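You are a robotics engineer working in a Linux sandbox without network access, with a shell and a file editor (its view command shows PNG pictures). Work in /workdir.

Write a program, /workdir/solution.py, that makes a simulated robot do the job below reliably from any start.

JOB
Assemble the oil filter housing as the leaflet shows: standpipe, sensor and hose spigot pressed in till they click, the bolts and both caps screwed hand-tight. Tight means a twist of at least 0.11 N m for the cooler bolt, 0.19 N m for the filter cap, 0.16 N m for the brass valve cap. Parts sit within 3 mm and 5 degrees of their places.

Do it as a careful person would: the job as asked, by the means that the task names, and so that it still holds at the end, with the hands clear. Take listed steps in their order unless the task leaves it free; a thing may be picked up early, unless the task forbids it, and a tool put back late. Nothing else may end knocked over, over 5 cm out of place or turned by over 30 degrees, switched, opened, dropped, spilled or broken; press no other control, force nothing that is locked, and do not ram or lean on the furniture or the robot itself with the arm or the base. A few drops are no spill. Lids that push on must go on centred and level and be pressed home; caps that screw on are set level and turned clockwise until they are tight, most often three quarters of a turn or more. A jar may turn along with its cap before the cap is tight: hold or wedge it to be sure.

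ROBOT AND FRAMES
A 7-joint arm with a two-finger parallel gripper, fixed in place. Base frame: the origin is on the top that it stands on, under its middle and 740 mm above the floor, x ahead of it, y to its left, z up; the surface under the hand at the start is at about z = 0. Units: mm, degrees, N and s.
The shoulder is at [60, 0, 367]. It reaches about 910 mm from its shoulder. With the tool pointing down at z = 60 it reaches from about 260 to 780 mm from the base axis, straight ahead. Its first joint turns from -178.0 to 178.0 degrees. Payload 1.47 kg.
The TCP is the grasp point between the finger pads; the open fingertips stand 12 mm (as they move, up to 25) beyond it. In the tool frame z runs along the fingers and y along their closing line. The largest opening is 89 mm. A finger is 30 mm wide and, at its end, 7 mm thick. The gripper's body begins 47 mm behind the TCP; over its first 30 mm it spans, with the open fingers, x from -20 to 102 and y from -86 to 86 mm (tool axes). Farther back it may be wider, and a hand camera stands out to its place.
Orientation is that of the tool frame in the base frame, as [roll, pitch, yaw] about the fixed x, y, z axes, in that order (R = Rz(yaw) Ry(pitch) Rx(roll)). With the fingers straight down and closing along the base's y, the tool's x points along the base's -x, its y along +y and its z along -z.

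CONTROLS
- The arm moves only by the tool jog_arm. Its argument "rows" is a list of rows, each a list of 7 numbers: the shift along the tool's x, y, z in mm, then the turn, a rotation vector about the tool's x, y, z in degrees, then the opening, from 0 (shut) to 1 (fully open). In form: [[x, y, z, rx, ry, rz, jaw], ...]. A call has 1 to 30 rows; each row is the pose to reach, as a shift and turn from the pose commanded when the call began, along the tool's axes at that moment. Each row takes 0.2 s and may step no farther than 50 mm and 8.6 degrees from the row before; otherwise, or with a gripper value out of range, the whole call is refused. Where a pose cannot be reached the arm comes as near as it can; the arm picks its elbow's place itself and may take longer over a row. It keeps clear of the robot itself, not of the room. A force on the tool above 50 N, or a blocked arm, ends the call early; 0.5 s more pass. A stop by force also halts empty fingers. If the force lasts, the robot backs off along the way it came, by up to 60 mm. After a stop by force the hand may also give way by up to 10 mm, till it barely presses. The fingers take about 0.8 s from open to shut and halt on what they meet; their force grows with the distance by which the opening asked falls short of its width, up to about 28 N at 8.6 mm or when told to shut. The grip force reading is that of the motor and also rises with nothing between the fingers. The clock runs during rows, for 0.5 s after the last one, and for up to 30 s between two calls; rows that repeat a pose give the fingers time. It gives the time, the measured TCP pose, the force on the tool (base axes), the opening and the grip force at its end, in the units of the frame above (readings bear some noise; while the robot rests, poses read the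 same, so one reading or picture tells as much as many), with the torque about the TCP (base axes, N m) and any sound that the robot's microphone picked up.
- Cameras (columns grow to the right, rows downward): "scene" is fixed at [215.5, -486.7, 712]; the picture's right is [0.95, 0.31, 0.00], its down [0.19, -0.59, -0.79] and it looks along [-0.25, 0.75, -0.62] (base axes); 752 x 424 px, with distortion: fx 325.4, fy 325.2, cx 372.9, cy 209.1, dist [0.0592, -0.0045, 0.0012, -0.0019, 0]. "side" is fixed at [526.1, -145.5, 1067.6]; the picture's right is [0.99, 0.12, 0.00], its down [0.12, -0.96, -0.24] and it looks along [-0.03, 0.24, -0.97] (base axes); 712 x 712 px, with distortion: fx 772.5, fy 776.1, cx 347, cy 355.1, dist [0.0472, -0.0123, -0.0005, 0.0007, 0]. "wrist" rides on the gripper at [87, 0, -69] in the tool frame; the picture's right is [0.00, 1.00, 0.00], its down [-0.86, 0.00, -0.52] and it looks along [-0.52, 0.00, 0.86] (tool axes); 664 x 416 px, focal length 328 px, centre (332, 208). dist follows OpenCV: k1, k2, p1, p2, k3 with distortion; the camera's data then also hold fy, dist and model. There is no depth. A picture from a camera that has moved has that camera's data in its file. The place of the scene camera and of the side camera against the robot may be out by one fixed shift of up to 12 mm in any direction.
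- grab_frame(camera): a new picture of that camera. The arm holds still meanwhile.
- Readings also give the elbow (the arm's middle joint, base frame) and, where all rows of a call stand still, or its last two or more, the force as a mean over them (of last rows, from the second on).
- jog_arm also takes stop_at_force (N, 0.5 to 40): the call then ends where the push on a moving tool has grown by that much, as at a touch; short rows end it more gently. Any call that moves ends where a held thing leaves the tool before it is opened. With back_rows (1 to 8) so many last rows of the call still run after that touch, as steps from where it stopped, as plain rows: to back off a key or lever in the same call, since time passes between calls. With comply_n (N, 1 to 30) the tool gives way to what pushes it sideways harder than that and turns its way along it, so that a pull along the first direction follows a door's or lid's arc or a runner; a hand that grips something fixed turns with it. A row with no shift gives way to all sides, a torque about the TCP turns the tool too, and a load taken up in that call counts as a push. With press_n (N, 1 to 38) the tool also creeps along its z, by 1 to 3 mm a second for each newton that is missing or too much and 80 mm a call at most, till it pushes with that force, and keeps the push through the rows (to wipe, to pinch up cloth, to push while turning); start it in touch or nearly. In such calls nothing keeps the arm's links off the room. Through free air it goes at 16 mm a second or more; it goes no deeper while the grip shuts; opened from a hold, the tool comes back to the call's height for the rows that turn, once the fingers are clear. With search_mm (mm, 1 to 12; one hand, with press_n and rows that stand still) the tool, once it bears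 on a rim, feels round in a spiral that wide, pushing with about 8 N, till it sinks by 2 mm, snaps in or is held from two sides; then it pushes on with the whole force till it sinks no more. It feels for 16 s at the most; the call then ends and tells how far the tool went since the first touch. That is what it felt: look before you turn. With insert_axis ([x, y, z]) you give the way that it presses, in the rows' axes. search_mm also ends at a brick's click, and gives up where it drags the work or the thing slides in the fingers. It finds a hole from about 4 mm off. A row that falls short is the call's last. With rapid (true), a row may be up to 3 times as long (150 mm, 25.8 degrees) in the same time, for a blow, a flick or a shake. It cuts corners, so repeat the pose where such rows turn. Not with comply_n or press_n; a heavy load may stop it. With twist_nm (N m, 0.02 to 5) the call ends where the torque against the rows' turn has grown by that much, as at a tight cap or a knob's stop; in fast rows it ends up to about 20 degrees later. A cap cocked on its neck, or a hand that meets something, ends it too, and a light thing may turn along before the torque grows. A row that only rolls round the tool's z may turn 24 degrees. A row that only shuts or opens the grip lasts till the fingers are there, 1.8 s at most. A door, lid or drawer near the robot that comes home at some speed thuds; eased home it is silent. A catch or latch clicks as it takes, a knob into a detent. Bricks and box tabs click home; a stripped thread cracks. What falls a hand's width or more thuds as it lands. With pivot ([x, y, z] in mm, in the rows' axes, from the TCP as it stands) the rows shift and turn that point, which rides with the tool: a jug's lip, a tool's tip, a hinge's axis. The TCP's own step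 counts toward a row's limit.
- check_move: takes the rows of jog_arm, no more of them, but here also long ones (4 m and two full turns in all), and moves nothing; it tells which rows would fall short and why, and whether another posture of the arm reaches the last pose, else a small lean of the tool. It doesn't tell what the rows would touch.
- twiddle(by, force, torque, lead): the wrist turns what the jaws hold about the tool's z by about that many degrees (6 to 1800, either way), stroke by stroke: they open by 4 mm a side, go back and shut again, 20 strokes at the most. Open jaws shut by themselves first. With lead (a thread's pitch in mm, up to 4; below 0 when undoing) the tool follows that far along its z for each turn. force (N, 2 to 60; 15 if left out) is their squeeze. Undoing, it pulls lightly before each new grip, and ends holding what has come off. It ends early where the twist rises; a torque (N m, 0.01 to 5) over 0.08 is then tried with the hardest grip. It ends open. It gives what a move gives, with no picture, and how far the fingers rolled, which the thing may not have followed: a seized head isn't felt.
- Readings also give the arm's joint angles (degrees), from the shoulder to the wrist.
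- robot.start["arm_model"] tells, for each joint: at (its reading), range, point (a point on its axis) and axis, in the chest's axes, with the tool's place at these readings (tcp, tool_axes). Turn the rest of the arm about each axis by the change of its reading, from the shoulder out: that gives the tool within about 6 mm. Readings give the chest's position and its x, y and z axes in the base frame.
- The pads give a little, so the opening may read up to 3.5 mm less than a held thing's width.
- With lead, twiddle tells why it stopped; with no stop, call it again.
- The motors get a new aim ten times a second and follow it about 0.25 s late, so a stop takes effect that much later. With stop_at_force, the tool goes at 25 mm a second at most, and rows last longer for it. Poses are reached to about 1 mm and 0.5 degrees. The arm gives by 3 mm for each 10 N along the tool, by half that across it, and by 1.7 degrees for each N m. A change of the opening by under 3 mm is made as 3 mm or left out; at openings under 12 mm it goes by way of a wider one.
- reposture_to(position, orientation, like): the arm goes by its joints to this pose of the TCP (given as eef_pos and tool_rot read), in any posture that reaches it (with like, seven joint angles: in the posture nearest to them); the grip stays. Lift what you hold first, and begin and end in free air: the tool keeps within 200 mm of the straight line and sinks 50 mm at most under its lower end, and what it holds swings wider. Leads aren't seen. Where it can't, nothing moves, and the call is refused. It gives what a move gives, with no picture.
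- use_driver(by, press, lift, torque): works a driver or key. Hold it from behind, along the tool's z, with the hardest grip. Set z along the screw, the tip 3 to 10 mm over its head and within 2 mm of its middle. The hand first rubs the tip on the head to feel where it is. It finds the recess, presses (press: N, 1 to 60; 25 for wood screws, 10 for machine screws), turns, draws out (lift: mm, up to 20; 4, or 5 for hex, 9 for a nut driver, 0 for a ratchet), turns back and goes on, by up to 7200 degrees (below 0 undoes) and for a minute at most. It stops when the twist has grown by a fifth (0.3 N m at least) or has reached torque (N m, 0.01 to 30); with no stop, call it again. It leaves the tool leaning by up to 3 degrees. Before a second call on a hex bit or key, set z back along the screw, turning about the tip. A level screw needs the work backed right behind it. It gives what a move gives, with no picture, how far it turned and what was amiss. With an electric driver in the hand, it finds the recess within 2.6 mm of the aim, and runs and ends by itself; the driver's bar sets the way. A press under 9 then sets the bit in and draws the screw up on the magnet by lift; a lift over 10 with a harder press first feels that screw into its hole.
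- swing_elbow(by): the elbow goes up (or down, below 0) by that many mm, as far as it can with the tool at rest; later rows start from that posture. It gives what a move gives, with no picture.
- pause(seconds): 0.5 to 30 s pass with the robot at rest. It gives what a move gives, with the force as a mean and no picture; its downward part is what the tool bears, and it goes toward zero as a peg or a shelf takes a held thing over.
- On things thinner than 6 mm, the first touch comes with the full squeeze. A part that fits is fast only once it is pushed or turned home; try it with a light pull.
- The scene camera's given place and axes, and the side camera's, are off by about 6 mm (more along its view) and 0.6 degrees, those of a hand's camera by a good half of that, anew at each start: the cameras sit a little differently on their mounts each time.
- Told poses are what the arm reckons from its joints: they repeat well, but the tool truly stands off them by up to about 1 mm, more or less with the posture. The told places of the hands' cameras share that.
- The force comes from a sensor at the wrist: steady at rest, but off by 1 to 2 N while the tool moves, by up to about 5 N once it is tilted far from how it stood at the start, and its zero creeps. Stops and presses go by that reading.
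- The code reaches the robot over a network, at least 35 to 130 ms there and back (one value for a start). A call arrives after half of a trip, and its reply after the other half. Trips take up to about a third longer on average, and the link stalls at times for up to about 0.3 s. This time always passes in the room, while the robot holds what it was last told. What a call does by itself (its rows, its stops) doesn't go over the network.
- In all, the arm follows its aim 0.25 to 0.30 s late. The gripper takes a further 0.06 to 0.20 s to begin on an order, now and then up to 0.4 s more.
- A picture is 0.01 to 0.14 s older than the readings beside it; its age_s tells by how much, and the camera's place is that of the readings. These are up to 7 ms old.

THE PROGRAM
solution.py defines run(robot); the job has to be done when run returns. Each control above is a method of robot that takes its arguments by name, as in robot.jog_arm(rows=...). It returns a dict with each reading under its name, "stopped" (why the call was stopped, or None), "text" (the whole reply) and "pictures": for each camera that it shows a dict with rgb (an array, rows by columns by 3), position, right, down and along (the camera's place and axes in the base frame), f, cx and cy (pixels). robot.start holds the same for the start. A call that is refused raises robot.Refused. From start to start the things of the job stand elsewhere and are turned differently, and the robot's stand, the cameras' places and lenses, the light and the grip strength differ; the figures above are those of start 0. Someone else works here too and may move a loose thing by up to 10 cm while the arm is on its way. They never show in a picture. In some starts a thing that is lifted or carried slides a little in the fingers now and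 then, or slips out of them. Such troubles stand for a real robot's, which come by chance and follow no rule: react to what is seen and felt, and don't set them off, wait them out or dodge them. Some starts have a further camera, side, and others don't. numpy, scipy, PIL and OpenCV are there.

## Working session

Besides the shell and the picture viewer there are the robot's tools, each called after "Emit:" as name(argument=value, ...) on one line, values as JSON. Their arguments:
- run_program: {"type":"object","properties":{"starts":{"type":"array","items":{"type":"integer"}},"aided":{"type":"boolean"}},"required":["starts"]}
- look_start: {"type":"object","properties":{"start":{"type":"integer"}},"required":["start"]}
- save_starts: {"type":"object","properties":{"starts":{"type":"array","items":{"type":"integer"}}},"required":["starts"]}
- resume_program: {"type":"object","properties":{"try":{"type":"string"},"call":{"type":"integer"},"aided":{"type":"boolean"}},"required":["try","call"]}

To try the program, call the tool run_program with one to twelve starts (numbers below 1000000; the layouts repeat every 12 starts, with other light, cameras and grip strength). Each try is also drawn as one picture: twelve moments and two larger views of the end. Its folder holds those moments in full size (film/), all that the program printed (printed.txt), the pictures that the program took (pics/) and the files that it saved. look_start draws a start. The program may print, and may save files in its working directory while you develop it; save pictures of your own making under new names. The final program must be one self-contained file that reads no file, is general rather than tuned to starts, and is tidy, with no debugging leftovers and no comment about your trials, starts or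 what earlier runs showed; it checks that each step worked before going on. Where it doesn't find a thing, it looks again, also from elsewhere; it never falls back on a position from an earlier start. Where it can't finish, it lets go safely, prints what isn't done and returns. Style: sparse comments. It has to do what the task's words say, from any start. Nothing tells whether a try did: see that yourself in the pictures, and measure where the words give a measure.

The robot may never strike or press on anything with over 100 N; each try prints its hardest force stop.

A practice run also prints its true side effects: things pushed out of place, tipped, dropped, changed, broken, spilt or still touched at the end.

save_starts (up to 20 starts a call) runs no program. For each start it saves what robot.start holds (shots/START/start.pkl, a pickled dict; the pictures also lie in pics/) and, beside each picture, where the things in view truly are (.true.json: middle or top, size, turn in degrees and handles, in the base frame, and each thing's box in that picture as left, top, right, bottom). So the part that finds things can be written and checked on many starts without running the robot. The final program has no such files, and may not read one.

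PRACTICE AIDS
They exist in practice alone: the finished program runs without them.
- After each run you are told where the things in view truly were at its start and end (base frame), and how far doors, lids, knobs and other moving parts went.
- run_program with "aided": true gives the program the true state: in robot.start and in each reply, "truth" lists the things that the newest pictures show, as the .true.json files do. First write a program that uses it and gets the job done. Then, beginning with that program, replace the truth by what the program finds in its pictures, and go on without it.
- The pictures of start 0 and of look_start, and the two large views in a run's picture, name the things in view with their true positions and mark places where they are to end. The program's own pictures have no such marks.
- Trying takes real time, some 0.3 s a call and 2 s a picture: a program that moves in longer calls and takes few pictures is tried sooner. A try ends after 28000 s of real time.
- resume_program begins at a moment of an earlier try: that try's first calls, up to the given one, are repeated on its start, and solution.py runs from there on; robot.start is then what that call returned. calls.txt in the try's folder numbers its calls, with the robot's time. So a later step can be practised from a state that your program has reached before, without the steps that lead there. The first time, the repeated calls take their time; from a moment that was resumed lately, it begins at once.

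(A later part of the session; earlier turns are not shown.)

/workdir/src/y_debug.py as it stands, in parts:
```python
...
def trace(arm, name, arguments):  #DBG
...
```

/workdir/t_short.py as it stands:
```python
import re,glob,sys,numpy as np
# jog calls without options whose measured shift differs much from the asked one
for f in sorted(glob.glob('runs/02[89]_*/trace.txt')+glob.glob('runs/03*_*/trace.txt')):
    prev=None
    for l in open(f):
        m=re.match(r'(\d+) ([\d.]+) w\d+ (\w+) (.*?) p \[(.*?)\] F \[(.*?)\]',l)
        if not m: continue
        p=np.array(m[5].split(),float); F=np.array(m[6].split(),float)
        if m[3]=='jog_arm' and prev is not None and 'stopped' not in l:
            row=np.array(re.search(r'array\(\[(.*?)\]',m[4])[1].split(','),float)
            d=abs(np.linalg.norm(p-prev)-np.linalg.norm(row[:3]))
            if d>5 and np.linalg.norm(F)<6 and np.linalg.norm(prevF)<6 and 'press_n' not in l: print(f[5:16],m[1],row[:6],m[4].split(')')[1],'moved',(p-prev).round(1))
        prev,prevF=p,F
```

```bash
cd /workdir && grep -h -E "TROUBLE|REFUSED|DEVIATED" runs/030_start*/trace.txt | cut -c1-260; for s in 72 73 74 75 76 77 78 79 80 81 82 83; do echo "== $s"; grep -E "seated|straightened|searched|tumbled|END" runs/030_start$s/trace.txt | cut -c1-140 | tr '\n' ';' | cut -c1-900; echo; done
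```

```text
   DEVIATED 359 from [ 24.1   6.4   8.4 145.3  -2.6  28.5 -67.7] like [ 37.19   4.83  -4.21 145.02   0.71  30.16  -7.61] got [ 28.1   4.9   4.8 144.9  -1.   30.3  -6.3]
   DEVIATED 410 from [ -1.8   5.   14.8 153.8  23.4  46.3  33.4] like [ 19.17   0.53   6.3  150.51  -0.12  28.96 -14.43] got [  4.5   0.7  21.  150.3  -0.5  29.1 -14.4]
## [446] TROUBLE bolt the bolt slipped out of the fingers
   DEVIATED 496 from [-97.5   9.6  21.8 140.5  18.8  64.6 -76.7] like [-55.11  -1.92  -0.66 153.48  -0.05  28.44  -5.72] got [-67.6  -2.   12.  153.5   1.   28.5  -6.5]
   DEVIATED 621 from [-68.8   7.4 -15.9 142.7  10.3  41.5 -88.3] like [-72.73   3.8  -11.22 147.74   6.7   36.22 -16.2 ] got [-62.3   4.1 -21.4 147.7   7.7  36.2 -16.7]
   DEVIATED 622 from [-62.3   4.1 -21.4 147.7   7.7  36.2 -16.7] like [-76.65   0.19  -6.55 152.79   3.1   30.94  55.9 ] got [-58.7   0.2 -24.5 152.9   3.5  30.6  55.5]
   DEVIATED 708 from [ -74.9   -8.6   12.3  158.    -7.8   44.1 -157.9] like [ -30.5     1.55    2.44  163.08  -40.65   63.68 -161.99] got [ -39.7    1.6   11.4  163.   -40.9   63.8 -162.1]
   DEVIATED 42 from [  4.8  44.3  -9.3  99.   -9.7   2.9 -25.8] like [-10.56  44.87   4.18 108.19  -7.8  -16.44  32.  ] got [-12.4  45.    8.5 108.2   3.  -16.1  20.3]
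   DEVIATED 278 from [  4.8  62.8  17.5  67.7  23.6  10.4 -50. ] like [ 25.5   42.82  -3.08 109.74  20.88 -12.43 -20.64] got [ 24.7  43.1   0.3 108.   35.5 -12.5 -35.4]
   DEVIATED 293 from [-19.   -8.2  -5.6 146.1 -13.2  63.6  96.6] like [ -3.58   0.35 -28.81 148.73 -55.68  33.38 111.41] got [-24.4   0.3  -8.  148.7 -55.8  33.6 111.4]
## [306] REFUSED reposture_to from [ 12.   10.  -57.2 128.5 -67.6 -25.6 104.4] to [ -1.45  10.93 -29.5  135.15 -33.4    0.36  65.71] p [ 575.1 -281.   364.6] [ 553.43 -256.37  243.18] cooler
   DEVIATED 400 from [-14.3   3.9   5.8 150.1  -0.6  25.9  37.4] like [ -1.93   1.26  -6.41 149.62   0.29  29.13  11.41] got [-15.1   1.3   6.6 149.7   0.   28.9  11.7]
## [734] TROUBLE standpipe the standpipe slipped out of the fingers
## [659] TROUBLE bolt the part is not seen where it was
## [932] TROUBLE bolt the part is not seen where it was
   DEVIATED 25 from [ 35.5  -6.6   4.2 144.4  29.7  37.9 -88.2] like [  4.8   -3.46   5.21 145.    31.    16.96 -48.  ] got [ 17.   -3.4  -7.2 145.2  29.8  16.5 -47.5]
## [272] TROUBLE cooler the part did not go into its seat
   DEVIATED 375 from [  1.8  -0.6  19.9 161.9  47.   63.7  25.1] like [ 25.43  -0.22   9.46 158.41  23.51  44.34 -53.56] got [  9.2  -0.2  25.8 158.5  23.7  44.  -53.7]
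   DEVIATED 376 from [  9.2  -0.2  25.8 158.5  23.7  44.  -53.7] like [  40.21    0.05    8.02  154.91   -0.01   25.04 -131.91] got [  16.5    0.1   31.8  154.9   -0.2   25.1 -131.6]
   DEVIATED 405 from [ 35.8   5.9  17.4 146.   -3.8  28.4  26. ] like [ 41.82   4.2   11.76 145.96  -1.71  29.95 -24.97] got [ 31.9   4.4  21.5 146.   -3.4  29.8 -23.6]
   DEVIATED 933 from [ 58.3   8.5   0.6 134.4  16.9  41.  -39.4] like [  66.96    2.92    1.13  141.44    0.11   35.69 -112.  ] got [  57.7    3.    10.4  141.4   -0.8   35.7 -111.6]
## [939] TROUBLE filter cap the part is not seen where it was
   DEVIATED 9 from [-16.1   5.2  24.3 142.5 -38.   50.2  56. ] like [ -8.85  -1.46   9.97 148.67 -28.52  41.95 -12.  ] got [-20.4  -1.4  21.5 148.6 -28.3  42.  -12.3]
   DEVIATED 248 from [-12.1  -5.4 -25.1 154.3 -11.   58.4  58.7] like [-28.46  -2.83 -27.65 158.61   1.74  47.8    5.  ] got [-18.9  -3.2 -37.5 158.7   0.7  47.8   5.8]
   DEVIATED 327 from [-70.2   3.8  34.  152.3  22.5  64.4 -61. ] like [-47.11  -2.15  23.75 158.25  13.    44.19 -14.91] got [-61.9  -2.   38.8 157.9  13.5  44.4 -15.2]
## [342] REFUSED reposture_to from [-97.3  21.2  88.  151.9 -27.7  58.1 -98. ] to [-70.7    7.26  63.46 151.85 -15.43  52.82 -40.69] p [296.9 -34.  134.9] [296.25 -43.62 123.94] bolt
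## [342] REFUSED reposture_to from [-97.3  21.2  88.  151.9 -27.7  58.1 -98. ] to [-78.86   4.52  72.42 152.39  -9.44  57.11 -64.87] p [296.9 -34.  134.9] [278.43 -34.73 134.32] bolt
   DEVIATED 383 from [ 19.5  -5.6 -23.4 157.4  -4.7  27.6  49.4] like [  5.6   -1.44 -10.08 152.    -9.19  28.46  -2.18] got [ 20.6  -1.4 -25.1 151.8 -10.   28.6  -1.4]
   DEVIATED 609 from [ -35.5   -8.6   14.4  159.6    4.6   28.7 -145.3] like [ -54.83   -3.2    19.26  157.37    2.67   25.75 -128.  ] got [ -44.3   -2.9    8.5  157.4    1.3   25.5 -126.9]
   DEVIATED 611 from [ -44.3   -2.9    8.5  157.4    1.3   25.5 -126.9] like [-32.03  -2.4   -4.52 156.7   -0.07  25.59 -51.45] got [-45.9  -2.4   9.6 156.6   0.8  25.8 -51.8]
   DEVIATED 871 from [ 30.3  -9.   28.4 156.9  29.7  25.5   7.2] like [ 46.    -1.83  18.48 146.97  10.23  36.73 -60.4 ] got [ 36.6  -2.   27.8 147.   10.6  36.7 -60.9]
## [890] REFUSED reposture_to from [  0.5 -14.2   5.5 124.5 -79.5   0.8  35.7] to [-37.35  -9.81  11.77 143.17 -99.47 -27.27  28.97] p [613.9 132.4 542. ] [513.26 -22.02 329.75] filter cap
   DEVIATED 892 from [-16.9  -6.9   6.3 135.  -85.6 -11.7  24.5] like [-38.25   0.81  10.68 144.13 -97.79 -25.32  19.54] got [-24.8   0.8  -3.  144.3 -97.1 -25.7  18.9]
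   DEVIATED 78 from [ 92.4 -46.4 -16.6 131.6  17.1  53.9 -41.9] like [122.4  -64.82 -17.52 115.01  15.61  65.14 -36.86] got [ 55.2 -49.5  -9.4 109.9  65.3 100.5 -70.2]
## [78] REFUSED reposture_to from [ 55.2 -49.5  -9.4 109.9  65.3 100.5 -70.2] to [ 76.75 -57.7  -14.47 111.66  50.93  89.55 -51.63] p [ 21.1 235.1 780.2] [ 22.89 198.47 781.67] None
   DEVIATED 91 from [134.7 -60.1  26.4 129.9 -13.8  25.6  58.8] like [131.66 -76.81  19.4  116.78 -22.1    9.68  64.35] got [  -3.9   26.1 -126.6   83.9   75.2  -75.1  -84.1]
   DEVIATED 421 from [  -5.1   -0.7   38.4  146.9   -4.2   36.7 -143.1] like [  21.04    1.3    16.09  153.52   -1.19   25.11 -131.79] got [  -3.1    1.6   39.9  153.6   -2.5   25.  -130.9]
   DEVIATED 432 from [  -3.8    1.7   40.7  153.6   -2.8   25.  -130.6] like [ 17.27  -0.03  19.86 153.44  -1.43  26.74 -66.6 ] got [ -1.6   0.1  38.7 153.2  -1.3  27.  -66.5]
   DEVIATED 736 from [   4.    -3.5   16.2  154.2    2.    29.2 -131.7] like [   8.39   -3.61   -2.57  158.04   -0.2    25.67 -144.  ] got [  -2.2   -3.6    8.2  158.     1.4   25.6 -145.3]
   DEVIATED 738 from [  -2.2   -3.6    8.2  158.     1.4   25.6 -145.3] like [  4.61  -2.91   1.21 157.24   0.5   25.6  -84.65] got [ -4.6  -2.8  10.6 157.    1.2  25.8 -85.2]
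   DEVIATED 739 from [ -4.6  -2.8  10.6 157.    1.2  25.8 -85.2] like [ 11.43  -2.21  -5.78 156.48  -0.39  25.6  -24.  ] got [ -6.4  -2.2  12.4 156.6   1.1  25.5 -24.9]
## [982] TROUBLE filter the part is not seen where it was
## [994] TROUBLE filter the fingers did not close on the part
   DEVIATED 1054 from [ 82.4  -5.5   2.7 132.7  27.5  63.2  59.2] like [ 40.27   2.    18.06 132.55  27.96  73.79 -13.68] got [ 50.3   2.1   8.  132.3  28.1  74.1 -13.7]
   DEVIATED 28 from [ 64.8 -18.4  -4.8  92.  -13.   78.4 132.7] like [ 77.2  -54.97 -13.76 103.55 -23.98  89.46 141.7 ] got [ 22.8 -48.2  -3.4 104.7  14.3  85.6 108.9]
## [220] TROUBLE green seal the green seal slipped out of the fingers
   DEVIATED 283 from [117.2 -46.2 -10.2 100.9   3.4  46.3  78.1] like [138.82 -64.01 -19.67  95.91 -17.33  13.41  69.75] got [116.2 -56.7 -18.7  93.5  42.5  18.1  28.6]
   DEVIATED 295 from [107.3 -40.8  42.6 135.2   4.3  42.8  79.4] like [ 94.36 -74.64  41.47 130.28   8.21  31.56  89.33] got [123.1 -54.   33.7 127.6 -45.3  42.1 126.9]
   DEVIATED 476 from [ 31.9  18.3  20.7 134.2   7.8  53.8 -44.4] like [ 60.15  -0.74 -23.81 143.59  29.04  37.83  -0.77] got [ 49.5  -0.6 -13.3 143.5  29.3  38.1  -0.9]
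## [514] TROUBLE bolt the bolt slipped out of the fingers
   DEVIATED 559 from [ 62.5  25.4  12.1 118.3   9.1  63.8 -64.7] like [ 84.97   2.07  -2.72 139.6    0.16  38.34  -7.88] got [ 73.5   2.    8.8 139.8  -0.3  38.2  -7.6]
   DEVIATED 666 from [ 65.3   5.6  -8.9 153.2  -7.7  21.3 -41.3] like [  84.39    3.71  -24.87  159.89  -13.24   11.71 -128.74] got [  75.     3.5  -16.   159.8  -15.2   12.  -127.4]
   DEVIATED 676 from [  77.7    3.7  -18.5  159.7  -14.4   11.9 -127.9] like [  53.72    0.68    3.32  147.01    0.32   52.33 -131.42] got [  74.7    0.6  -17.7  147.1    0.9   52.3 -132. ]
   DEVIATED 96 from [  31.7   10.9    8.   141.7   -3.2   27.3 -127.5] like [  36.26   -2.05    1.09  152.28   20.45   22.19 -136.  ] got [  27.2   -2.3   10.3  152.5   22.    22.  -137.1]
   DEVIATED 453 from [ 31.9   2.8   2.4 151.4  -6.4  30.8 -47.6] like [ 42.54  -1.09 -11.17 157.15  -0.69  23.81  32.  ] got [ 30.4  -1.    1.1 157.1  -0.5  24.   31.8]
## [454] TROUBLE bolt the fingers met something on the way down
   DEVIATED 455 from [ 30.4  -1.    1.1 157.1  -0.5  24.   31.8] like [ 41.03  -1.15  -9.63 157.15  -0.65  23.88  32.  ] got [ 30.4  -1.    1.1 157.1  -0.5  24.   31.8]
   DEVIATED 1021 from [  -7.    12.8   13.3  143.4  -14.2   22.8 -147.2] like [-10.07   2.93  18.95 141.64  -1.42  35.58 -80.  ] got [ -0.9   2.7   9.8 141.7  -0.3  35.5 -81.1]
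   DEVIATED 56 from [  56.9  -16.4  -15.7  148.7   16.2   69.3 -112.6] like [  57.45    2.88    7.94  145.62   18.54   24.07 -136.  ] got [  68.6    2.9   -3.1  145.4   19.5   24.6 -136.6]
   DEVIATED 443 from [-17.1   8.8  31.6 146.9  19.5  40.1 -70.8] like [ 20.79  -2.33  18.54 156.27  10.71  33.89 -39.15] got [  8.3  -2.7  31.3 156.4  11.8  33.8 -39.8]
## [522] TROUBLE bolt the part is not seen where it was
   DEVIATED 580 from [ 19.6   3.5  -1.4 159.3  47.7  67.8  92.1] like [ 38.03   2.04  -6.61 154.77  23.94  48.4   48.33] got [ 25.6   2.1   5.6 154.7  23.4  48.3  48.2]
   DEVIATED 581 from [ 25.6   2.1   5.6 154.7  23.4  48.3  48.2] like [ 55.76   0.78 -11.2  150.22   0.31  29.01   4.29] got [ 31.6   0.8  13.  150.1  -0.6  29.1   5. ]
   DEVIATED 652 from [ 32.1  -2.   10.  156.4 -10.9  48.1 103.7] like [ 17.97  -2.47  23.81 156.95  22.53  33.76  66.7 ] got [ 33.2  -2.3   8.3 157.   21.6  33.6  67.2]
## [665] REFUSED reposture_to from [-36.3  17.6  73.2 151.1 125.9 -27.1 -75.5] to [-19.76  16.41  47.06 148.59  82.61 -11.93 -74.83] p [321.   92.  126.3] [445.12 105.05 121.23] spigot
   DEVIATED 803 from [ 75.3   5.2  -4.  145.7  -8.9 -33.5 -32.4] like [ 99.17   1.44 -29.22 144.97 -62.6  -35.    -5.82] got [ 69.1   1.2   1.  144.9 -62.9 -34.3  -6. ]
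   DEVIATED 834 from [ 45.2  15.8   4.  123.7  -2.9  51.2 -15.9] like [ 58.05 -16.03  10.55 167.45  -7.    38.24 -30.99] got [ 45.2  15.8   4.1 123.9  -3.   50.9 -15.8]
## [834] TROUBLE spring the spring slipped out of the fingers
   DEVIATED 900 from [ 64.4  -4.    7.1 156.5 -12.8  50.1 -16.1] like [ 86.71  -2.72 -17.71 152.25 -64.53  21.3   -2.66] got [ 75.4  -2.6  -6.3 152.2 -63.5  20.9  -3. ]
   DEVIATED 901 from [ 75.4  -2.6  -6.3 152.2 -63.5  20.9  -3. ] like [ 109.03   -1.44  -42.52  148.01 -116.27   -7.5    10.77] got [  76.7   -1.   -10.4  148.  -114.9   -8.1    9.8]
   DEVIATED 902 from [  76.7   -1.   -10.4  148.  -114.9   -8.1    9.8] like [ 131.34   -0.16  -67.34  143.76 -168.    -36.3    24.21] got [  71.4   -0.2   -8.   144.  -167.3  -36.3   23.3]
   DEVIATED 947 from [ 83.8  -7.1 -24.9 153.6 -58.   14.9  -4.6] like [ 107.13    0.51  -48.36  149.26 -112.22   -8.66    1.51] got [  79.9   -0.3  -21.8  151.5 -103.7   -8.    -7.8]
   DEVIATED 290 from [ 30.3  16.8   1.1 123.9  -0.4  39.2  31.7] like [ 38.    -0.74  -3.49 157.08   4.21  47.58   4.24] got [ 28.3  -0.7   6.3 157.1   4.4  47.5   4.3]
   DEVIATED 428 from [ 12.7   6.2  -8.4 147.8   2.4  26.  -87.9] like [  6.78   3.38  -2.54 154.66   7.86  16.3  -15.95] got [ 16.8   3.5 -12.3 154.5   9.8  16.6 -17.1]
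   DEVIATED 429 from [ 16.8   3.5 -12.3 154.5   9.8  16.6 -17.1] like [  0.87   0.55   3.33 161.51  13.33   6.61  56.  ] got [ 19.4   0.5 -15.1 161.5  14.    6.8  55.6]
   DEVIATED 597 from [ 40.5  -4.  -24.1 149.9  23.9  44.9 -43.3] like [ 51.49   2.07 -29.5  146.25  20.62  42.77  42.53] got [ 40.6   1.9 -18.5 146.3  19.8  42.6  43.2]
== 72
## [85] seated orange seal [ 0.52  0.25 -3.  ] 0;## [139] seated orange seal [ 0.81  0.05 -3.  ] 0;## [195] seated green seal [ 0.46  0.18 -3.  ] 0;## [248] seated green seal [ 0.71  0.4  -3.  ] 0;## [286] seated cooler [ 0.46 -0.22  0.  ] 0.02;## [454] tumbled 0.87 0.89 1 tilt 79 <truth [-0.0, -0.4, 1.6] tilt 75>;## [461] tumbled 0.87 0.87 1 tilt 77 <truth [0.1, -0.1, 0.7] tilt 75>;## [659] tumbled 0.9 0.9 1 tilt 98 ;## [684] tumbled 0.85 0.85 1 tilt 99 ;## [704] tumbled 0.88 0.88 0 tilt 97 ;## [712] tumbled 0.89 0.9 0 tilt 97 ;## [732] tumbled 0.9 0.74 11 tilt 87 ;## [738] tumbled 0.9 0.73 12 tilt 87 ;## [832] searched -0.7 [-144.61    1.32   34.91] [3.8 7.  4.2] None;## [893] straightened [8.0, 8.0];## [931] straightened [14.0, 14.0];## [936] seated spring [-0.38 -0.15  0.  ] 0;## [1068] END cpu 89 t 2424.4 pictures 110;

== 73
## [100] seated orange seal [ 0.5  -0.47 -3.  ] 0;## [155] seated orange seal [ 0.83 -0.63 -3.  ] 0;## [208] seated green seal [ 0.54  0.42 -3.  ] 0;## [262] seated green seal [ 0.95 -0.93 -3.  ] 0;## [302] seated cooler [ 0.22 -0.15  0.  ] 0.57;## [779] straightened [8.2, 8.2];## [817] straightened [13.9, 13.9];## [822] seated spring [-0.03  0.52  0.  ] 0;## [957] END cpu 89 t 2271.9 pictures 79;

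== 74
## [99] seated orange seal [ 1.    0.03 -3.  ] 0;## [151] seated orange seal [ 0.99 -0.16 -3.  ] 0;## [205] seated green seal [ 0.69 -0.39 -3.  ] 0;## [262] seated green seal [ 0.87 -0.39 -3.  ] 0;## [306] seated cooler [-0.58 -0.04  0.  ] 0.11;## [806] searched -2.9 [-89.09 -67.31  46.1 ] [0.7 0.5 0.6] stopped in row 3: it sank and bears again, or is held from two sides; the comman;## [830] straightened [8.0, 8.0];## [869] straightened [14.0, 14.0];## [874] seated spring [ 0.42 -0.27 -0.  ] 0;## [1006] END cpu 63 t 2319.5 pictures 85;

== 75
## [130] seated orange seal [ 0.79 -0.1  -3.  ] 0;## [185] seated orange seal [ 0.73  0.2  -3.  ] 0;## [236] seated green seal [ 0.72  0.27 -3.  ] 0;## [289] seated green seal [-0.13 -0.01 -3.  ] 0;## [332] seated cooler [-0.18  0.27  0.  ] 0.03;## [744] tumbled 0.93 0.59 16 tilt 109 <truth [-0.9, -4.6, -6.1] tilt 95>;## [827] straightened [8.0, 8.0];## [866] straightened [14.0, 14.0];## [871] seated spring [ 0.04  0.34 -0.  ] 0;## [1004] END cpu 86 t 2341.5 pictures 95;

== 76
## [175] seated orange seal [-0.09  1.09 -3.  ] 0;## [230] seated orange seal [ 0.92  0.23 -3.  ] 0;## [283] seated green seal [ 0.25 -0.58 -3.  ] 0;## [335] seated green seal [ 0.55  0.7  -3.  ] 0;## [374] seated cooler [-0.16 -0.53  0.  ] 0.06;## [405] searched -0.7 [ 64.41 -28.46  43.22] [-1.3 -0.6 -2.7] None;## [639] tumbled 0.71 0.72 16 tilt 73 <truth [-0.0, -1.9, 4.1] tilt 75>;## [643] tumbled 0.55 0.83 165 tilt 165 <truth [-1.8, 0.7, -9.8] tilt 0>;## [647] tumbled 0.62 0.77 17 tilt 163 <truth [-93.8, -49.7, 22.8] tilt 0>;## [654] tumbled 0.75 0.72 20 tilt 96 <truth [0.2, 1.5, -5.5] tilt 75>;## [666] tumbled 0.74 0.76 2 tilt 79 <truth [0.7, -0.9, 2.0] tilt 75>;## [668] tumbled 0.71 0.71 11 tilt 66 <truth [0.5, -0.9, 2.9] tilt 75>;## [692] tumbled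 0.62 0.85 21 tilt 159 <truth [21.6, 96.0, 7.0] tilt 0>;## [696] tumbled 0.62 0.68 156 tilt 24 <truth [9.4, -3.5, -2.9] tilt 100>;## [702]

== 77
## [90] seated orange seal [ 0.35  0.1  -3.  ] 0;## [143] seated orange seal [ 0.33  0.45 -3.  ] 0;## [196] seated green seal [ 0.78 -0.01 -3.  ] 0;## [249] seated green seal [ 0.7  -0.17 -3.  ] 0;## [323] seated cooler [0.56 0.01 0.  ] 0.05;## [791] searched -3.9 [-89.25 -67.64  45.14] [-0.1 -0.7  1.1] stopped in row 3: it sank and bears again, or is held from two sides; the com;## [809] straightened [8.1, 8.1];## [834] searched -2.7 [-89.61 -68.42  61.3 ] [-3.7 -2.4 11.9] None;## [849] straightened [13.9, 13.9];## [854] seated spring [-0.24 -0.45 -0.  ] 0;## [992] END cpu 62 t 2341.7 pictures 86;

== 78
## [89] seated orange seal [ 0.43  0.47 -3.  ] 0;## [139] seated orange seal [ 0.42 -0.24 -3.  ] 0;## [192] seated green seal [ 0.94 -0.23 -3.  ] 0;## [243] seated green seal [ 0.15 -0.15 -3.  ] 0;## [282] seated cooler [-0.33 -0.79  0.  ] 0.4;## [747] straightened [8.1, 8.1];## [786] straightened [13.9, 13.9];## [791] seated spring [ 0.69 -0.57 -0.  ] 0;## [929] END cpu 67 t 2203.7 pictures 76;

== 79
## [164] seated orange seal [ 0.53  1.23 -3.  ] 0;## [217] seated orange seal [ 0.29  0.44 -3.  ] 0;## [269] seated green seal [ 1.14  0.85 -3.  ] 0;## [321] seated green seal [ 1.25  0.58 -3.  ] 0;## [364] seated cooler [-0.31 -0.23  0.  ] 0.17;## [891] straightened [8.1, 8.1];## [930] straightened [13.9, 13.9];## [935] seated spring [ 0.3 -0.2 -0. ] 0;## [1089] END cpu 112 t 2607.2 pictures 105;

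== 80
## [103] seated orange seal [-0.22  0.98 -3.  ] 0;## [156] seated orange seal [-0.04  0.87 -3.  ] 0;## [208] seated green seal [ 0.23  0.53 -3.  ] 0;## [230] tumbled 0.92 0.92 0 tilt 0 <truth [0.5, 0.1, 0.4] tilt 0>;## [279] seated green seal [-0.08  0.88 -3.  ] 0;## [350] seated cooler [ 0.02 -0.46  0.  ] 0.03;## [521] tumbled 0.49 0.67 164 tilt 164 <truth [0.6, 9.0, -9.2] tilt 75>;## [527] tumbled 0.87 0.86 2 tilt 73 <truth [0.4, 0.5, 0.6] tilt 75>;## [888] straightened [8.1, 8.1];## [927] straightened [14.1, 14.1];## [932] seated spring [ 0.17 -0.42  0.  ] 0;## [1084] END cpu 90 t 2559.1 pictures 93;

== 81
## [99] seated orange seal [ 0.04  0.74 -3.  ] 0;## [154] seated orange seal [ 0.06  0.22 -3.  ] 0;## [208] seated green seal [ 0.38  0.6  -3.  ] 0;## [261] seated green seal [ 0.64  0.91 -3.  ] 0;## [299] seated cooler [-0.06 -0.12  0.  ] 0.17;## [869] straightened [8.0, 8.0];## [907] straightened [14.1, 14.1];## [912] seated spring [-0.18  0.13  0.  ] 0;## [1072] END cpu 78 t 2482.3 pictures 96;

== 82
## [112] seated orange seal [ 0.24  0.3  -3.  ] 0;## [167] seated orange seal [ 0.34  0.18 -3.  ] 0;## [222] seated green seal [ 0.08  0.7  -3.  ] 0;## [274] seated green seal [ 0.6   0.69 -3.  ] 0;## [312] seated cooler [-0.59 -0.35  0.  ] 0.35;## [815] straightened [8.1, 8.1];## [842] tumbled 0.77 0.78 179 tilt 89 <truth [0.2, 0.6, 0.6] tilt 90>;## [850] tumbled 0.79 0.79 180 tilt 90 <truth [0.0, 0.8, 0.4] tilt 90>;## [912] straightened [14.1, 14.1];## [920] seated spring [ 0.27  0.66 -0.  ] 0;## [1095] END cpu 74 t 2577.9 pictures 100;

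== 83
## [124] seated orange seal [ 0.35  0.7  -3.  ] 0;## [181] seated orange seal [ 0.6   0.36 -3.  ] 0;## [235] seated green seal [ 0.73  0.35 -3.  ] 0;## [288] seated green seal [ 0.76  0.03 -3.  ] 0;## [324] seated cooler [-0.52  0.42  0.  ] 0.17;## [497] tumbled 0.62 0.82 22 tilt 158 <truth [126.8, -57.1, -18.5] tilt 102>;## [505] tumbled 0.9 0.93 1 tilt 104 <truth [-0.0, -0.0, 0.8] tilt 102>;## [601] tumbled 0.74 0.68 26 tilt 65 <truth [0.4, -1.6, 3.0] tilt 75>;## [609] tumbled 0.74 0.67 10 tilt 76 <truth [0.1, -1.1, 0.8] tilt 75>;## [611] tumbled 0.76 0.76 2 tilt 85 <truth [0.6, 0.1, 0.5] tilt 75>;## [884] straightened [8.0, 8.0];## [922] straightened [14.0, 14.0];## [927] seated spring [ 0.34 -0.24 -0.  ] 0;## [1062] END cpu 109 t 2548.8 pictures 105;
```

```bash
cd /workdir && export OMP_NUM_THREADS=1; grep -h -o -E "heard[^|]*" runs/030_start*/trace.txt | sed 's/[0-9.]\+/N/g' | sort | uniq -c; for s in 72 73 74 75 76 77 78 79 80 81 82 83; do echo -n "$s: "; grep -E "^## .* bear .*heard" runs/030_start$s/trace.txt | wc -l | tr '\n' ' '; grep -c "twist at the wrist rose" runs/030_start$s/trace.txt; done; python3 t_short.py | grep 030_ | head; python3 - <<'E'
import re,glob,numpy as np
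rows=[]
for f in glob.glob('/workdir/runs/0[23]*_*/trace.txt'):
    for l in open(f):
        if l.startswith('   DEVIATED'):
            a=[np.array(x.split(),float) for x in re.findall(r'\[(.*?)\]',l)]
            if len(a)==3:
                d=np.abs(a[1]-a[2])
                if abs(a[1][1])>6 and d.max()>15 and np.abs(a[0]-a[2]).max()>1: rows.append((a[1][1],f[14:25],a))
for r in sorted(rows,key=lambda r:r[0]): print(r[1],*[x.round() for x in r[2]])
E
```

```text
     36 heard
     36 heard: snap
      1 heard: thud
72: 3 12
73: 3 12
74: 3 12
75: 3 12
76: 3 12
77: 3 12
78: 3 12
79: 3 12
80: 3 12
81: 3 12
82: 3 12
83: 3 12
029_start68 [ 57. -92. -16.  89. 110.  69. -41.] [  70. -102.  -19.   83.  122.   77.  -33.] [ 51. -91. -42.  86. 144.  92. -22.]
029_start68 [ 63. -80.  25. 115. -27.   8.  49.] [ 52. -92.  16. 109. -12.   6.  43.] [ 63. -88.  19. 105. -50.  12.  71.]
029_start68 [129. -58.  46. 132. -17.  52.  75.] [111. -91.  49. 128. -13.  40.  55.] [135. -61.  53. 124. -57.  60.  85.]
029_start68 [ 87. -60. -30. 129.  62.  68.   4.] [120. -84. -28. 140.  69.  33.   9.] [ 88. -66. -28. 139.  90.  65.   3.]
029_start68 [126. -55.  54. 143. -11.  73. 147.] [124. -83.  63. 136. -24.  78. 159.] [ 99. -60.  80. 113. 145. -80.  -4.]
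029_start68 [111. -50.  49. 148.   8.  41.  74.] [ 83. -81.  57. 146.  34.  37.  48.] [ 96. -65.  50. 148.  -3.  31.  75.]
029_start68 [ 48. -64. -30. 111.  95. 108.  47.] [ 56. -81. -27. 102.  68.  98.  46.] [  8. -46. -47. 102. 117. 148.  47.]
028_start57 [ 34. -50.  13. 143.  62.  52. -82.] [ 25. -80.   8. 145.  80.  42. -63.] [ 134.  -65.   -1.  132.   93.  -64. -116.]
029_start68 [121. -73.  -6. 115.  61.  40. -80.] [106. -80. -27.  99.  60.  42. -93.] [ 54. -42. -48.  99. 115.  94. -95.]
029_start68 [ 107.  -62.   19.  116.   41.   72. -103.] [103. -79.   7. 110.  46.  71. -92.] [  36.  -71.  -20.  107.   98.  128. -107.]
029_start68 [ 88. -66. -28. 139.  90.  65.   3.] [ 88. -79. -26. 128.  69.  49.  21.] [ 70. -69. -29. 127.  83.  67.  17.]
029_start68 [ 70. -69. -29. 127.  83.  67.  17.] [ 91. -78. -30. 118.  84.  69.  38.] [ 39. -47. -33. 120. 123. 118.  48.]
029_start68 [146. -70. -10. 129. -68. 110.  72.] [152. -77. -27. 120. -72. 112.  78.] [128. -64. -30. 122. -56.  90.  69.]
030_start79 [135. -60.  26. 130. -14.  26.  59.] [132. -77.  19. 117. -22.  10.  64.] [  -4.   26. -127.   84.   75.  -75.  -84.]
029_start68 [146. -53.  32. 122. -12.  53. 136.] [140. -76.  24. 112.  -5.  46. 130.] [164. -64.  27. 110. -39.  56. 152.]
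030_start80 [107. -41.  43. 135.   4.  43.  79.] [ 94. -75.  41. 130.   8.  32.  89.] [123. -54.  34. 128. -45.  42. 127.]
029_start68 [152. -58.   9.  99.  24.  84.  46.] [163. -75.  -2.  85.  35.  89.  26.] [ 85. -39. -48.  83. 128. 154.  17.]
029_start68 [ 97. -52.  44. 113. -10.  51.  79.] [ 84. -73.  40.  98.  -9.  44.  80.] [107. -52.  50.  95. -51.  58. 104.]
029_start68 [119. -42.  50. 127. -11.  76. 101.] [ 93. -72.  49. 116. -13.  86.  64.] [113. -50.  52. 114. -34.  96.  84.]
029_start68 [ 93. -51. -13.  96.  -2.  63.  23.] [102. -71. -25.  86. -16.  69.  68.] [ 83. -61. -35.  86.  12.  68.  51.]
029_start68 [144. -53.  30. 125.  -1.  25.  98.] [140. -71.  21. 115.   3.   5.  77.] [160. -64.  17. 110. -58.  14. 122.]
028_start56 [146. -56.  34. 118. -11.  75.  16.] [158. -71.  31. 100. -14.  87.   4.] [ 37. -60. -46.  92.  94. 158. -64.]
029_start68 [114. -56.  49.  98. -40. 108.  59.] [122. -71.  27. 101. -26.  90.  12.] [141. -60.  33.  98. -43. 101.  25.]
029_start68 [ 95. -54.   2. 106.  -9.  49. 130.] [ 92. -70.   5. 104.  -9.  38. 132.] [107. -68.   7. 103. -32.  42. 147.]
029_start68 [108. -60.  12. 110.  -3.  -7. -46.] [ 96. -69.   4.  97.  -2. -15. -10.] [ 97. -69.   8.  97.  13. -15. -27.]
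029_start68 [ 94. -63. -40. 142.  39.  43. -15.] [103. -69. -31. 131.  49.  55.  12.] [ 87. -60. -30. 129.  62.  68.   4.]
029_start68 [ 69. -54. -30. 129.  56. 111. -56.] [ 87. -69. -45. 131.  33. 107. -43.] [ 68. -53. -42. 129.  41. 120. -59.]
029_start68 [139. -46.  66. 153. -32.  84. 105.] [133. -69.  76. 162. -64. 107.  71.] [157. -25.  55. 158. -72. 148.  88.]
029_start68 [ 99. -60.  80. 113. 145. -80.  -4.] [102. -68.  61. 119. 126. -59.  28.] [111. -52.  66. 121. 111. -73.  39.]
029_start68 [121. -47. -14.  80.  -8.  90. -26.] [134. -68. -18.  68. -24. 100.  11.] [ 64. -16. -71.  64.  74. 126. -38.]
029_start68 [ 64. -72.  24.  90.  -3. 107. 125.] [ 78. -67.  38. 100.   4. 113. 115.] [114. -42.  41.  99. -17. 118. 148.]
029_start68 [130. -44. -44. 118.  57. 100.  46.] [138. -67. -59. 127.  39.  93.  61.] [123. -45. -59. 125.  52. 110.  47.]
028_start57 [115. -55.  48. 115. -65.  -8.  17.] [107. -66.  52. 101. -85. -28.  10.] [140. -30.  60. 107. -98.  11. -11.]
029_start68 [ 86. -48.  -8. 125.  21.  54. -88.] [  86.  -65.   -0.  111.   22.   44. -100.] [  42.  -64.   -4.  107.   68.   71. -124.]
029_start68 [ 94. -34. -16. 135.  32.  45. -37.] [112. -65. -33. 130.  49.  72. -49.] [ 53. -41. -15. 126.  79. 115. -66.]
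030_start79 [ 92. -46. -17. 132.  17.  54. -42.] [122. -65. -18. 115.  16.  65. -37.] [ 55. -50.  -9. 110.  65. 100. -70.]
030_start80 [117. -46. -10. 101.   3.  46.  78.] [139. -64. -20.  96. -17.  13.  70.] [116. -57. -19.  94.  42.  18.  29.]
029_start68 [128. -48.  23. 120. -72.  -6.  93.] [130. -64.  16. 104. -82. -29.  67.] [ 150.  -56.   23.   95. -133.  -12.  105.]
029_start68 [ 60. -51.  12.  82. -13. 120. 132.] [ 77. -64.  30.  88. -11. 118. 124.] [108. -45.  39.  86. -30. 129. 151.]
029_start68 [145. -68. -22. 101.  17.  90. 123.] [153. -64. -43.  84.  18. 107. 125.] [128. -39. -58.  81.  44. 122. 103.]
029_start68 [164. -57. -18.  78.  12.  54. 101.] [168. -63. -46.  69. -15.  56. 112.] [160. -55. -54.  70.   5.  55. 103.]
029_start68 [ 55. -38.  -6. 120.  11.  29. -56.] [ 46. -62. -20. 118.   1.  20. -32.] [  4. -52. -10. 113.  66.  40. -74.]
029_start68 [ 88. -46.  43.  92.  -4.  73.  86.] [ 84. -62.  41. 103.  12.  71.  96.] [100. -50.  42. 103.  -8.  70. 110.]
029_start68 [ 81. -38.  56. 140. -50.  11.  69.] [ 79. -61.  45. 130. -36.   8.  46.] [ 88. -53.  42. 126. -62.  15.  64.]
029_start68 [108. -45.  44. 119. -39.  76.  76.] [ 88. -60.  55. 104. -45.  91.  53.] [113. -30.  61. 101. -71. 119.  67.]
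029_start68 [ 97. -28. -34.  96.   9.  92.   7.] [112. -60. -46. 100.  18. 101. -52.] [ 56. -22. -39.  95.  51. 129. -87.]
025_start41 [156. -34.  27. 136. -37.  70. 100.] [161. -60.  40. 129. -53.  73.  88.] [136. -35.  66. 103. 122. -80. -83.]
029_start68 [126. -36. -28.  89.  73.  23.  23.] [149. -59. -38.  86.  96.  20.  28.] [123. -41. -48.  88. 116.  45.  38.]
029_start68 [134. -39.  45. 133.  10.  54.  87.] [121. -59.  38. 121.  22.  43.  38.] [138. -49.  32. 122.  -4.  40.  57.]
029_start68 [ 75. -38.   2.  55.   4.  82. -85.] [  84.  -58.   31.   69.   -5.   67. -108.] [125. -29.  58.  65. -72.  92. -82.]
028_start57 [136. -32.  32. 134. -29.  48. 113.] [130. -58.  41. 127. -37.  28. 114.] [152. -44.  34. 124. -65.  44. 130.]
028_start56 [118. -32.  36. 132.  16.  46.  71.] [113. -57.  31. 124.  32.  37.  74.] [145. -46.  16. 125. -16.  33. 107.]
029_start68 [133. -32. -17.  80. -62.  65. 105.] [148. -57.  -7.  93. -60.  70. 126.] [111. -53.  -9.  96. -20.  51. 106.]
029_start68 [ 94. -36.  40.  96. -11.  22.  52.] [ 78. -57.  28.  97.  -3.  31.  80.] [ 95. -49.  28.  95. -33.  36.  98.]
029_start68 [ 82. -64.  29. 106.   2.  33.  86.] [103. -57.  34. 117.  -2.  46.  95.] [114. -51.  31. 117. -17.  48. 105.]
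030_start80 [ 65. -18.  -5.  92. -13.  78. 133.] [ 77. -55. -14. 104. -24.  89. 142.] [ 23. -48.  -3. 105.  14.  86. 109.]
029_start68 [100. -27.  -1.  90.   5.  53.   6.] [108. -54.   0.  84. -12.  63.  38.] [ 31. -48. -12.  80.  70.  91.  -2.]
029_start68 [135. -30. -19. 117.  42.  67.  -2.] [171. -51. -44. 113.  44.  74.  51.] [132. -30. -32. 110.  69.  99.  37.]
028_start57 [ 99. -22.  -7.  79.  11.  20.  17.] [122. -50.  -8.  87.  11.  20.  27.] [108. -49.  -7.  86.  38.  24.  10.]
029_start68 [ 87. -31.  63. 130. -57.  26. 106.] [ 92. -47.  58. 110. -48.  41. 118.] [105. -33.  58. 108. -66.  53. 127.]
029_start64 [ -6.  40.   7.  98.  16.  84. -73.] [ -11.   66.   12.   70.   35.  106. -145.] [ -7.  42.   9.  98.  21.  81. -99.]
```

```bash
cd /workdir && cat src/c_motion.py
```

```text
# ---------------------------------------------------------------- the arm's shape and paths

# The arm with all joints at zero.
JOINT_POINTS = np.array([[60, 0, 367], [60, 0, 367], [60, 0, 660], [112.5, 0, 660],
                         [35, 0, 1002.5], [35, 0, 1002.5], [-41, 0, 1099.5]])
JOINT_AXES = np.array([UP, EY, UP, EY, UP, EY, UP])
TCP_AT_ZERO = np.array([-41, 0, 1249.5])
TOOL_AT_ZERO = np.diag([-1.0, -1.0, 1.0])
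JOINT_LOW = np.array([-171, -110, -168, 27, -168, -55, -168.0])
JOINT_HIGH = np.array([171, 112, 168, 173, 168, 128, 168.0])
SHOULDER = JOINT_POINTS[0]
OPEN = 88.8
CAMERA_AT = np.array([87.0, 0.0, -69.0])
CAMERA_AXES = frame((-0.517, 0, 0.856), EY)

# Link, ball centre with all joints at zero, radius.
ARM_BALLS = np.array([
    (0, 60, -25, 367, 60), (0, 60, 25, 367, 60),
    (1, 60, 85, 367, 60), (1, 60, 90, 425, 54), (1, 60, 75, 480, 54), (1, 60, 20, 510, 54), (1, 60, 0, 550, 52),
    (2, 70, 0, 595, 52), (2, 112, 30, 660, 58), (2, 112, -15, 660, 58), (2, 95, 25, 625, 54),
    (3, 112, -70, 660, 58), (3, 75, -75, 700, 50), (3, 38, -65, 738, 52), (3, 35, 0, 738, 54),
    (3, 35, 0, 780, 50), (3, 35, 0, 820, 50),
    (4, 35, 0, 850, 49), (4, 35, -35, 885, 43), (4, 35, -60, 922, 40), (4, 35, -62, 962, 42), (4, 35, -55, 1002, 50),
    (5, 35, -10, 1002, 52), (5, 35, 28, 1002, 52), (5, -5, 8, 1002, 52), (5, -43, 0, 995, 53),
    (5, -41, 0, 1035, 47), (5, -41, 0, 1068, 44),
], float)
ARM_LINKS = ARM_BALLS[:, 0].astype(int)


def tip_of(gap):
    """How far the fingertips stand beyond the TCP."""
    return float(np.sqrt(55 ** 2 - (gap / 2 - 8.9) ** 2) - 30)


@functools.lru_cache(maxsize=256)
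def finger_balls(gap):
    tip, inner = tip_of(gap), gap / 2
    out = [(x, inner + 3.5, tip - z, 3.5) for x in np.linspace(-12, 12, 5) for z in (3.5, 9, 15, 22, 30, 38)]
    out += [(x, inner + y, tip - 1, 1) for x in np.linspace(-14, 14, 5) for y in (1, 6)]
    out += [(x, inner + y, tip - z, 1) for x in (-14.5, 14.5) for y in (1, 6) for z in (5, 10, 16)]
    out += [(x, inner + 9, tip - z, 4.5) for x in (-6, 0, 6) for z in (15, 22, 29, 36)]
    out += [(x, inner + 8, tip - 45, 9) for x in (-8, 8)]
    knuckle = np.array([inner + 9, tip - 45])
    corner = np.array([np.interp(gap, (0, 27, OPEN), (44, 55, 76)), np.interp(gap, (0, 27, OPEN), (-50, -54, -75))])
    for share in (0.35, 0.7, 1.0):
        out.append((0, *(knuckle + share * (corner - knuckle)), 13))
    out.append((0, *(corner + (40, -90)) / 2, 14))
    out = np.array(out)
    return np.vstack([out, out * (1, -1, 1, 1)])


BODY_BALLS = np.array(
    [(x, y, -57, 12) for x in (-10, 10) for y in (-38, -19, 0, 19, 38)]
    + [(x, y, z, 18) for x in (-18, 18) for y in (-35, -12, 12, 35) for z in (-72, -95)]
    + [(0, y, z, 40) for y in (-15, 15) for z in (-115, -140)]
    + [(0, 0, -172, 42), (0, -44, -168, 16)]
    + [(-47, y, z, 16) for y in (-9, 9) for z in (-89, -106)]
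    + [(93, 0, -81, 25), (70, 0, -102, 14), (50, 0, -113, 14)], float)


def hand_balls(gap, load=None):
    """Balls of the hand in the tool's frame; load is a part with its pose in that frame."""
    out = [finger_balls(gap), BODY_BALLS]
    if load is not None:
        b = load.balls()
        out.append(np.column_stack([b[:, :3] @ load.R.T + load.pos, b[:, 3]]))
    return np.vstack(out)


def hand_clearance(p, R, balls, solids, limit=12.0):
    """The least clearance of the hand at each of several poses."""
    points = balls[:, :3] @ np.swapaxes(R, -1, -2) + p[..., None, :]
    return clearance(points, balls[:, 3], solids + [COLUMN], limit).min(-1)


def about(axis, degrees):
    a = np.radians(degrees)[..., None, None]
    K = np.cross(np.eye(3), axis)
    return np.eye(3) + np.sin(a) * K + (1 - np.cos(a)) * (K @ K)


def links(q):
    """Turn and shift of each link from its place at zero, for rows of joint angles."""
    R, t = np.tile(np.eye(3), (len(q), 1, 1)), np.zeros((len(q), 3))
    turns, shifts = [], []
    for i in range(7):
        pivot = R @ JOINT_POINTS[i] + t
        R = R @ about(JOINT_AXES[i], q[:, i])
        t = pivot - R @ JOINT_POINTS[i]
        turns.append(R)
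        shifts.append(t)
    return np.stack(turns, 1), np.stack(shifts, 1)


def tool_pose(q):
    R, t = links(np.atleast_2d(q))
    return R[:, 6] @ TCP_AT_ZERO + t[:, 6], R[:, 6] @ TOOL_AT_ZERO


def arm_points(R, t):
    return (R[:, ARM_LINKS] @ ARM_BALLS[:, 1:4, None])[..., 0] + t[:, ARM_LINKS]


def apart(a, b):
    """How far the arm beyond its shoulder stands from one posture in the other."""
    first, second = arm_points(*links(np.array([a, b])))
    return norm(first - second)[ARM_LINKS > 1].max()


def arm_clearance(q, solids, hand=None, limit=30.0):
    """The least clearance of the arm, and of the hand if given, for rows of joint angles."""
    R, t = links(q)
    points = arm_points(R, t)
    radii = ARM_BALLS[:, 4]
    out = clearance(points, radii, solids, limit).min(1)
    low, far = ARM_LINKS < 2, ARM_LINKS > 3
    own = norm(points[:, far, None] - points[:, None, low]) - radii[far, None] - radii[low]
    out = np.minimum(out, own.min((1, 2)) + 14)
    out = np.minimum(out, (COLUMN.distance(points[:, far]) - radii[far]).min(1) + 6)
    p, T = R[:, 6] @ TCP_AT_ZERO + t[:, 6], R[:, 6] @ TOOL_AT_ZERO
    bulk = np.array([(93, 0, -81, 25), (0, 45, -65, 40), (0, -45, -65, 40), (0, 0, -120, 55), (0, 0, 0, 40)])
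    near = ARM_LINKS < 4
    body = bulk[:, :3] @ np.swapaxes(T, 1, 2) + p[:, None]
    own = norm(body[:, :, None] - points[:, None, near]) - bulk[:, 3, None] - radii[near]
    out = np.minimum(out, own.min((1, 2)) + 5)
    return out if hand is None else np.minimum(out, hand_clearance(p, T, hand, solids, limit))


def postures(p, R, step=4.0):
    """The postures that reach each pose, sampled along joint 7: angles (n, k, 7) and cost (n, k)."""
    q7 = np.tile(np.arange(JOINT_LOW[6], JOINT_HIGH[6] + 1, step), 2)
    side = np.repeat([1.0, -1.0], len(q7) // 2)
    R6 = (R @ TOOL_AT_ZERO)[:, None] @ about(UP, -q7)
    span = p[:, None] - R6 @ (TCP_AT_ZERO - JOINT_POINTS[5]) - SHOULDER
    upper, fore = JOINT_POINTS[3] - SHOULDER, JOINT_POINTS[4] - JOINT_POINTS[3]
    bend = (norm(span) ** 2 - upper @ upper - fore @ fore) / (2 * norm(upper) * norm(fore))
    q4 = np.arccos(np.clip(bend, -1, 1)) + np.arctan2(upper[0], upper[2]) - np.arctan2(fore[0], fore[2])
    s4, c4 = np.sin(q4), np.cos(q4)
    beta = np.arctan2(c4 * upper[0] - s4 * upper[2] + fore[0], s4 * upper[0] + c4 * upper[2] + fore[2])
    n, y6 = unit(span), R6[..., 1]
    along = (n * y6).sum(-1)
    across = y6 - along[..., None] * n
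    sb, cb = np.sin(beta)[..., None], np.cos(beta)[..., None]
    c = -cb[..., 0] * along / (np.abs(sb[..., 0]) * np.maximum(norm(across), 1e-6))
    across = unit(across)
    m = c[..., None] * across + (side * np.sqrt(np.maximum(0, 1 - c * c)))[..., None] * np.cross(n, across)
    z4 = cb * n + np.abs(sb) * m
    x4 = (n - cb * z4) / sb
    y4 = np.cross(z4, x4)
    x3, z3 = c4[..., None] * x4 + s4[..., None] * z4, c4[..., None] * z4 - s4[..., None] * x4
    q5 = np.arctan2(-(y6 * x4).sum(-1), (y6 * y4).sum(-1))
    q6 = np.arctan2((R6[..., 2] * np.cross(y6, z4)).sum(-1), (R6[..., 2] * z4).sum(-1))
    both = []
    for s in (1, -1):
        both.append(np.stack([np.arctan2(s * z3[..., 1], s * z3[..., 0]), s * np.arccos(np.clip(z3[..., 2], -1, 1)),
                              np.arctan2(s * y4[..., 2], -s * x3[..., 2]), q4, q5, q6,
                              np.broadcast_to(np.radians(q7), q4.shape)], -1))
    q = np.degrees(np.concatenate(both, 1))
    room = np.minimum(q - JOINT_LOW, JOINT_HIGH - q)
    valid = np.tile((np.abs(bend) < 1) & (np.abs(c) < 1), 2) & (room.min(-1) > 0)
    level = unit(np.cross(UP, n))
    swivel = np.tile(np.degrees(np.arccos(np.clip((y4 * level).sum(-1), -1, 1))), 2)
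    cost = ((swivel / 45) ** 2 + (q[..., 2] / 90) ** 2 + (q[..., 4] / 130) ** 2
            + (np.maximum(0, 1 - room / (20, 20, 25, 14, 25, 20, 30)) ** 2).sum(-1) * 2)
    return q, np.where(valid, cost, np.inf)


def follow(q, p, R):
    """The postures nearest to rows of joint angles that reach the given poses, and their misses."""
    q = np.array(np.atleast_2d(q), float)
    for _ in range(7):
        T, t = links(q)
        tcp = T[:, 6] @ TCP_AT_ZERO + t[:, 6]
        error = np.hstack([(p - tcp) / 300, np.radians(turn_of(R @ np.swapaxes(T[:, 6] @ TOOL_AT_ZERO, 1, 2)))])
        axes = (T @ JOINT_AXES[:, :, None])[..., 0]
        arms = tcp[:, None] - (T @ JOINT_POINTS[:, :, None])[..., 0] - t
        J = np.concatenate([np.cross(axes, arms) / 300, axes], 2)
        move = (J @ np.linalg.solve(np.swapaxes(J, 1, 2) @ J + 3e-4 * np.eye(6), error[..., None]))[..., 0]
        q += np.degrees(move * np.minimum(1, 0.3 / (np.abs(move).max(1, keepdims=True) + 1e-9)))
    return q, norm(error) * 300


def within_limits(q):
    return ((q > JOINT_LOW - 1) & (q < JOINT_HIGH + 1)).all(-1)


def travel(a, b):
    return norm((b - a) * (1, 1, 0.7, 0.8, 0.5, 0.5, 0.35))


def line_posture(points, R, solids, near=None, extra=None):
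    """The best posture from which the tool can follow the points at one orientation.

    Returns the joint angles at each point and a cost, or None.
    """
    q, cost = (a[0] for a in postures(points[-1][None], R[None], 3.0))
    if near is not None:
        cost = cost + travel(near, q) / 200
    if extra is not None:
        cost = cost + extra(q)
    order = np.argsort(cost)[:min(70, np.isfinite(cost).sum())]
    if not len(order):
        return None
    q, cost = q[order], cost[order]
    room = arm_clearance(q, solids)
    keep = np.flatnonzero(room > 2)
    keep = keep[np.argsort((cost + (30 - room) / 15)[keep])[:12]]
    if not len(keep):
        return None
    chain, cost, room = [q[keep]], cost[keep], room[keep]
    for p in points[-2::-1]:
        q, miss = follow(chain[0], p, R)
        cost = np.where((miss < 1) & within_limits(q), cost + (np.abs(q - chain[0]).max(1) / 40) ** 2, np.inf)
        room = np.minimum(room, arm_clearance(q, solids))
        chain.insert(0, q)
    cost = np.where(room > 2, cost + (30 - room) / 15, np.inf)
    i = cost.argmin()
    return (np.array(chain)[:, i], float(cost[i])) if np.isfinite(cost[i]) else None


class Router:
    """Finds a chain of straight moves in joint space that keeps the arm and hand off the solids."""

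    MARGIN = 16.0

    def __init__(self, solids, hand, rng):
        self.solids, self.hand, self.rng = solids, hand, rng
        self.ends = self.slack = self.low = None

    def fits(self, q):
        off = np.stack([travel(end, q) for end in self.ends], 1)
        need = np.minimum(self.MARGIN, (self.slack + off * 0.6).min(1))
        return (arm_clearance(q, self.solids, self.hand, self.MARGIN + 1) >= need) & (
            self.lowest(q) >= np.minimum(HEADROOM + 4, (self.low + off * 0.6).min(1)))

    def lowest(self, q):
        p, R = tool_pose(q)
        return (R[:, 2] @ self.hand[:, :3].T - self.hand[:, 3]).min(1) + p[:, 2]

    def reach(self, a, b):
        """The share of the way from a to b that is free."""
        share = np.linspace(0, 1, int(travel(a, b) / 1.6) + 2)[1:]
        for i in range(0, len(share), 24):
            ok = self.fits(a + share[i:i + 24, None] * (b - a))
            if not ok.all():
                return max(0.0, share[i + ok.argmin()] - 2 * share[0])
        return 1.0

    def free(self, a, b):
        return self.fits(a + np.linspace(0.1, 0.9, 7)[:, None] * (b - a)).all() and self.reach(a, b) == 1

    def raised(self, q, height):
        p, R = tool_pose(q)
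        inward = unit((SHOULDER - p[0]) * (1, 1, 0)) * (0.5 if q[3] < 60 else 0)
        return np.clip(follow(q, p + (UP + inward) * height, R)[0][0], JOINT_LOW, JOINT_HIGH)

    def route(self, start, goal, rounds=500):
        self.ends = np.array([start, goal])
        self.slack = arm_clearance(self.ends, self.solids, self.hand, self.MARGIN + 1) - 1.5
        self.low = self.lowest(self.ends) - 3
        if self.free(start, goal):
            return [start, goal]
        for height in (40, 90, 160):
            for way in ([self.raised((start + goal) / 2, height)],
                        [self.raised(start, height), self.raised(goal, height)]):
                path = [start, *way, goal]
                if all(self.free(a, b) for a, b in zip(path, path[1:])):
                    return self.shorten(path)
        return self.grow(start, goal, rounds)

    def grow(self, start, goal, rounds):
        trees = [([start], [-1]), ([goal], [-1])]

        def extend(tree, target, most):
            nodes, parents = tree
            i = int(travel(np.array(nodes), target).argmin())
            full = min(1.0, most / (travel(nodes[i], target) + 1e-6))
            end = nodes[i] + (target - nodes[i]) * full
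            share = self.reach(nodes[i], end)
            if share * travel(nodes[i], end) < 2 and share < 1:
                return 0.0
            nodes.append(nodes[i] + (end - nodes[i]) * share)
            parents.append(i)
            return share * full

        for n in range(rounds):
            one, other = trees[n % 2], trees[1 - n % 2]
            if n < 4:
                target = self.raised(one[0][0], 120 if n < 2 else 250)
            else:
                centre = start + (goal - start) * self.rng.random()
                target = np.clip(centre + self.rng.normal(0, 25 + 50 * self.rng.random(), 7), JOINT_LOW, JOINT_HIGH)
            if extend(one, target, 50) and extend(other, one[0][-1], 1e4) == 1:
                halves = []
                for nodes, parents in trees:
                    i, half = len(nodes) - 1, []
                    while i >= 0:
                        half.append(nodes[i])
                        i = parents[i]
                    halves.append(half)
                return self.shorten(halves[0][::-1] + halves[1][1:])
        return None

    def shorten(self, path):
        for _ in range(3):
            out, i = [path[0]], 0
            while i < len(path) - 1:
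                i = next(j for j in range(len(path) - 1, i, -1) if j == i + 1 or self.free(path[i], path[j]))
                out.append(path[i])
            for i in range(1, len(out) - 1):
                for share in (0.6, 0.3):
                    q = out[i] + ((out[i - 1] + out[i + 1]) / 2 - out[i]) * share
                    if self.free(out[i - 1], q) and self.free(q, out[i + 1]):
                        out[i] = q
                        break
            path = out
        return path
```

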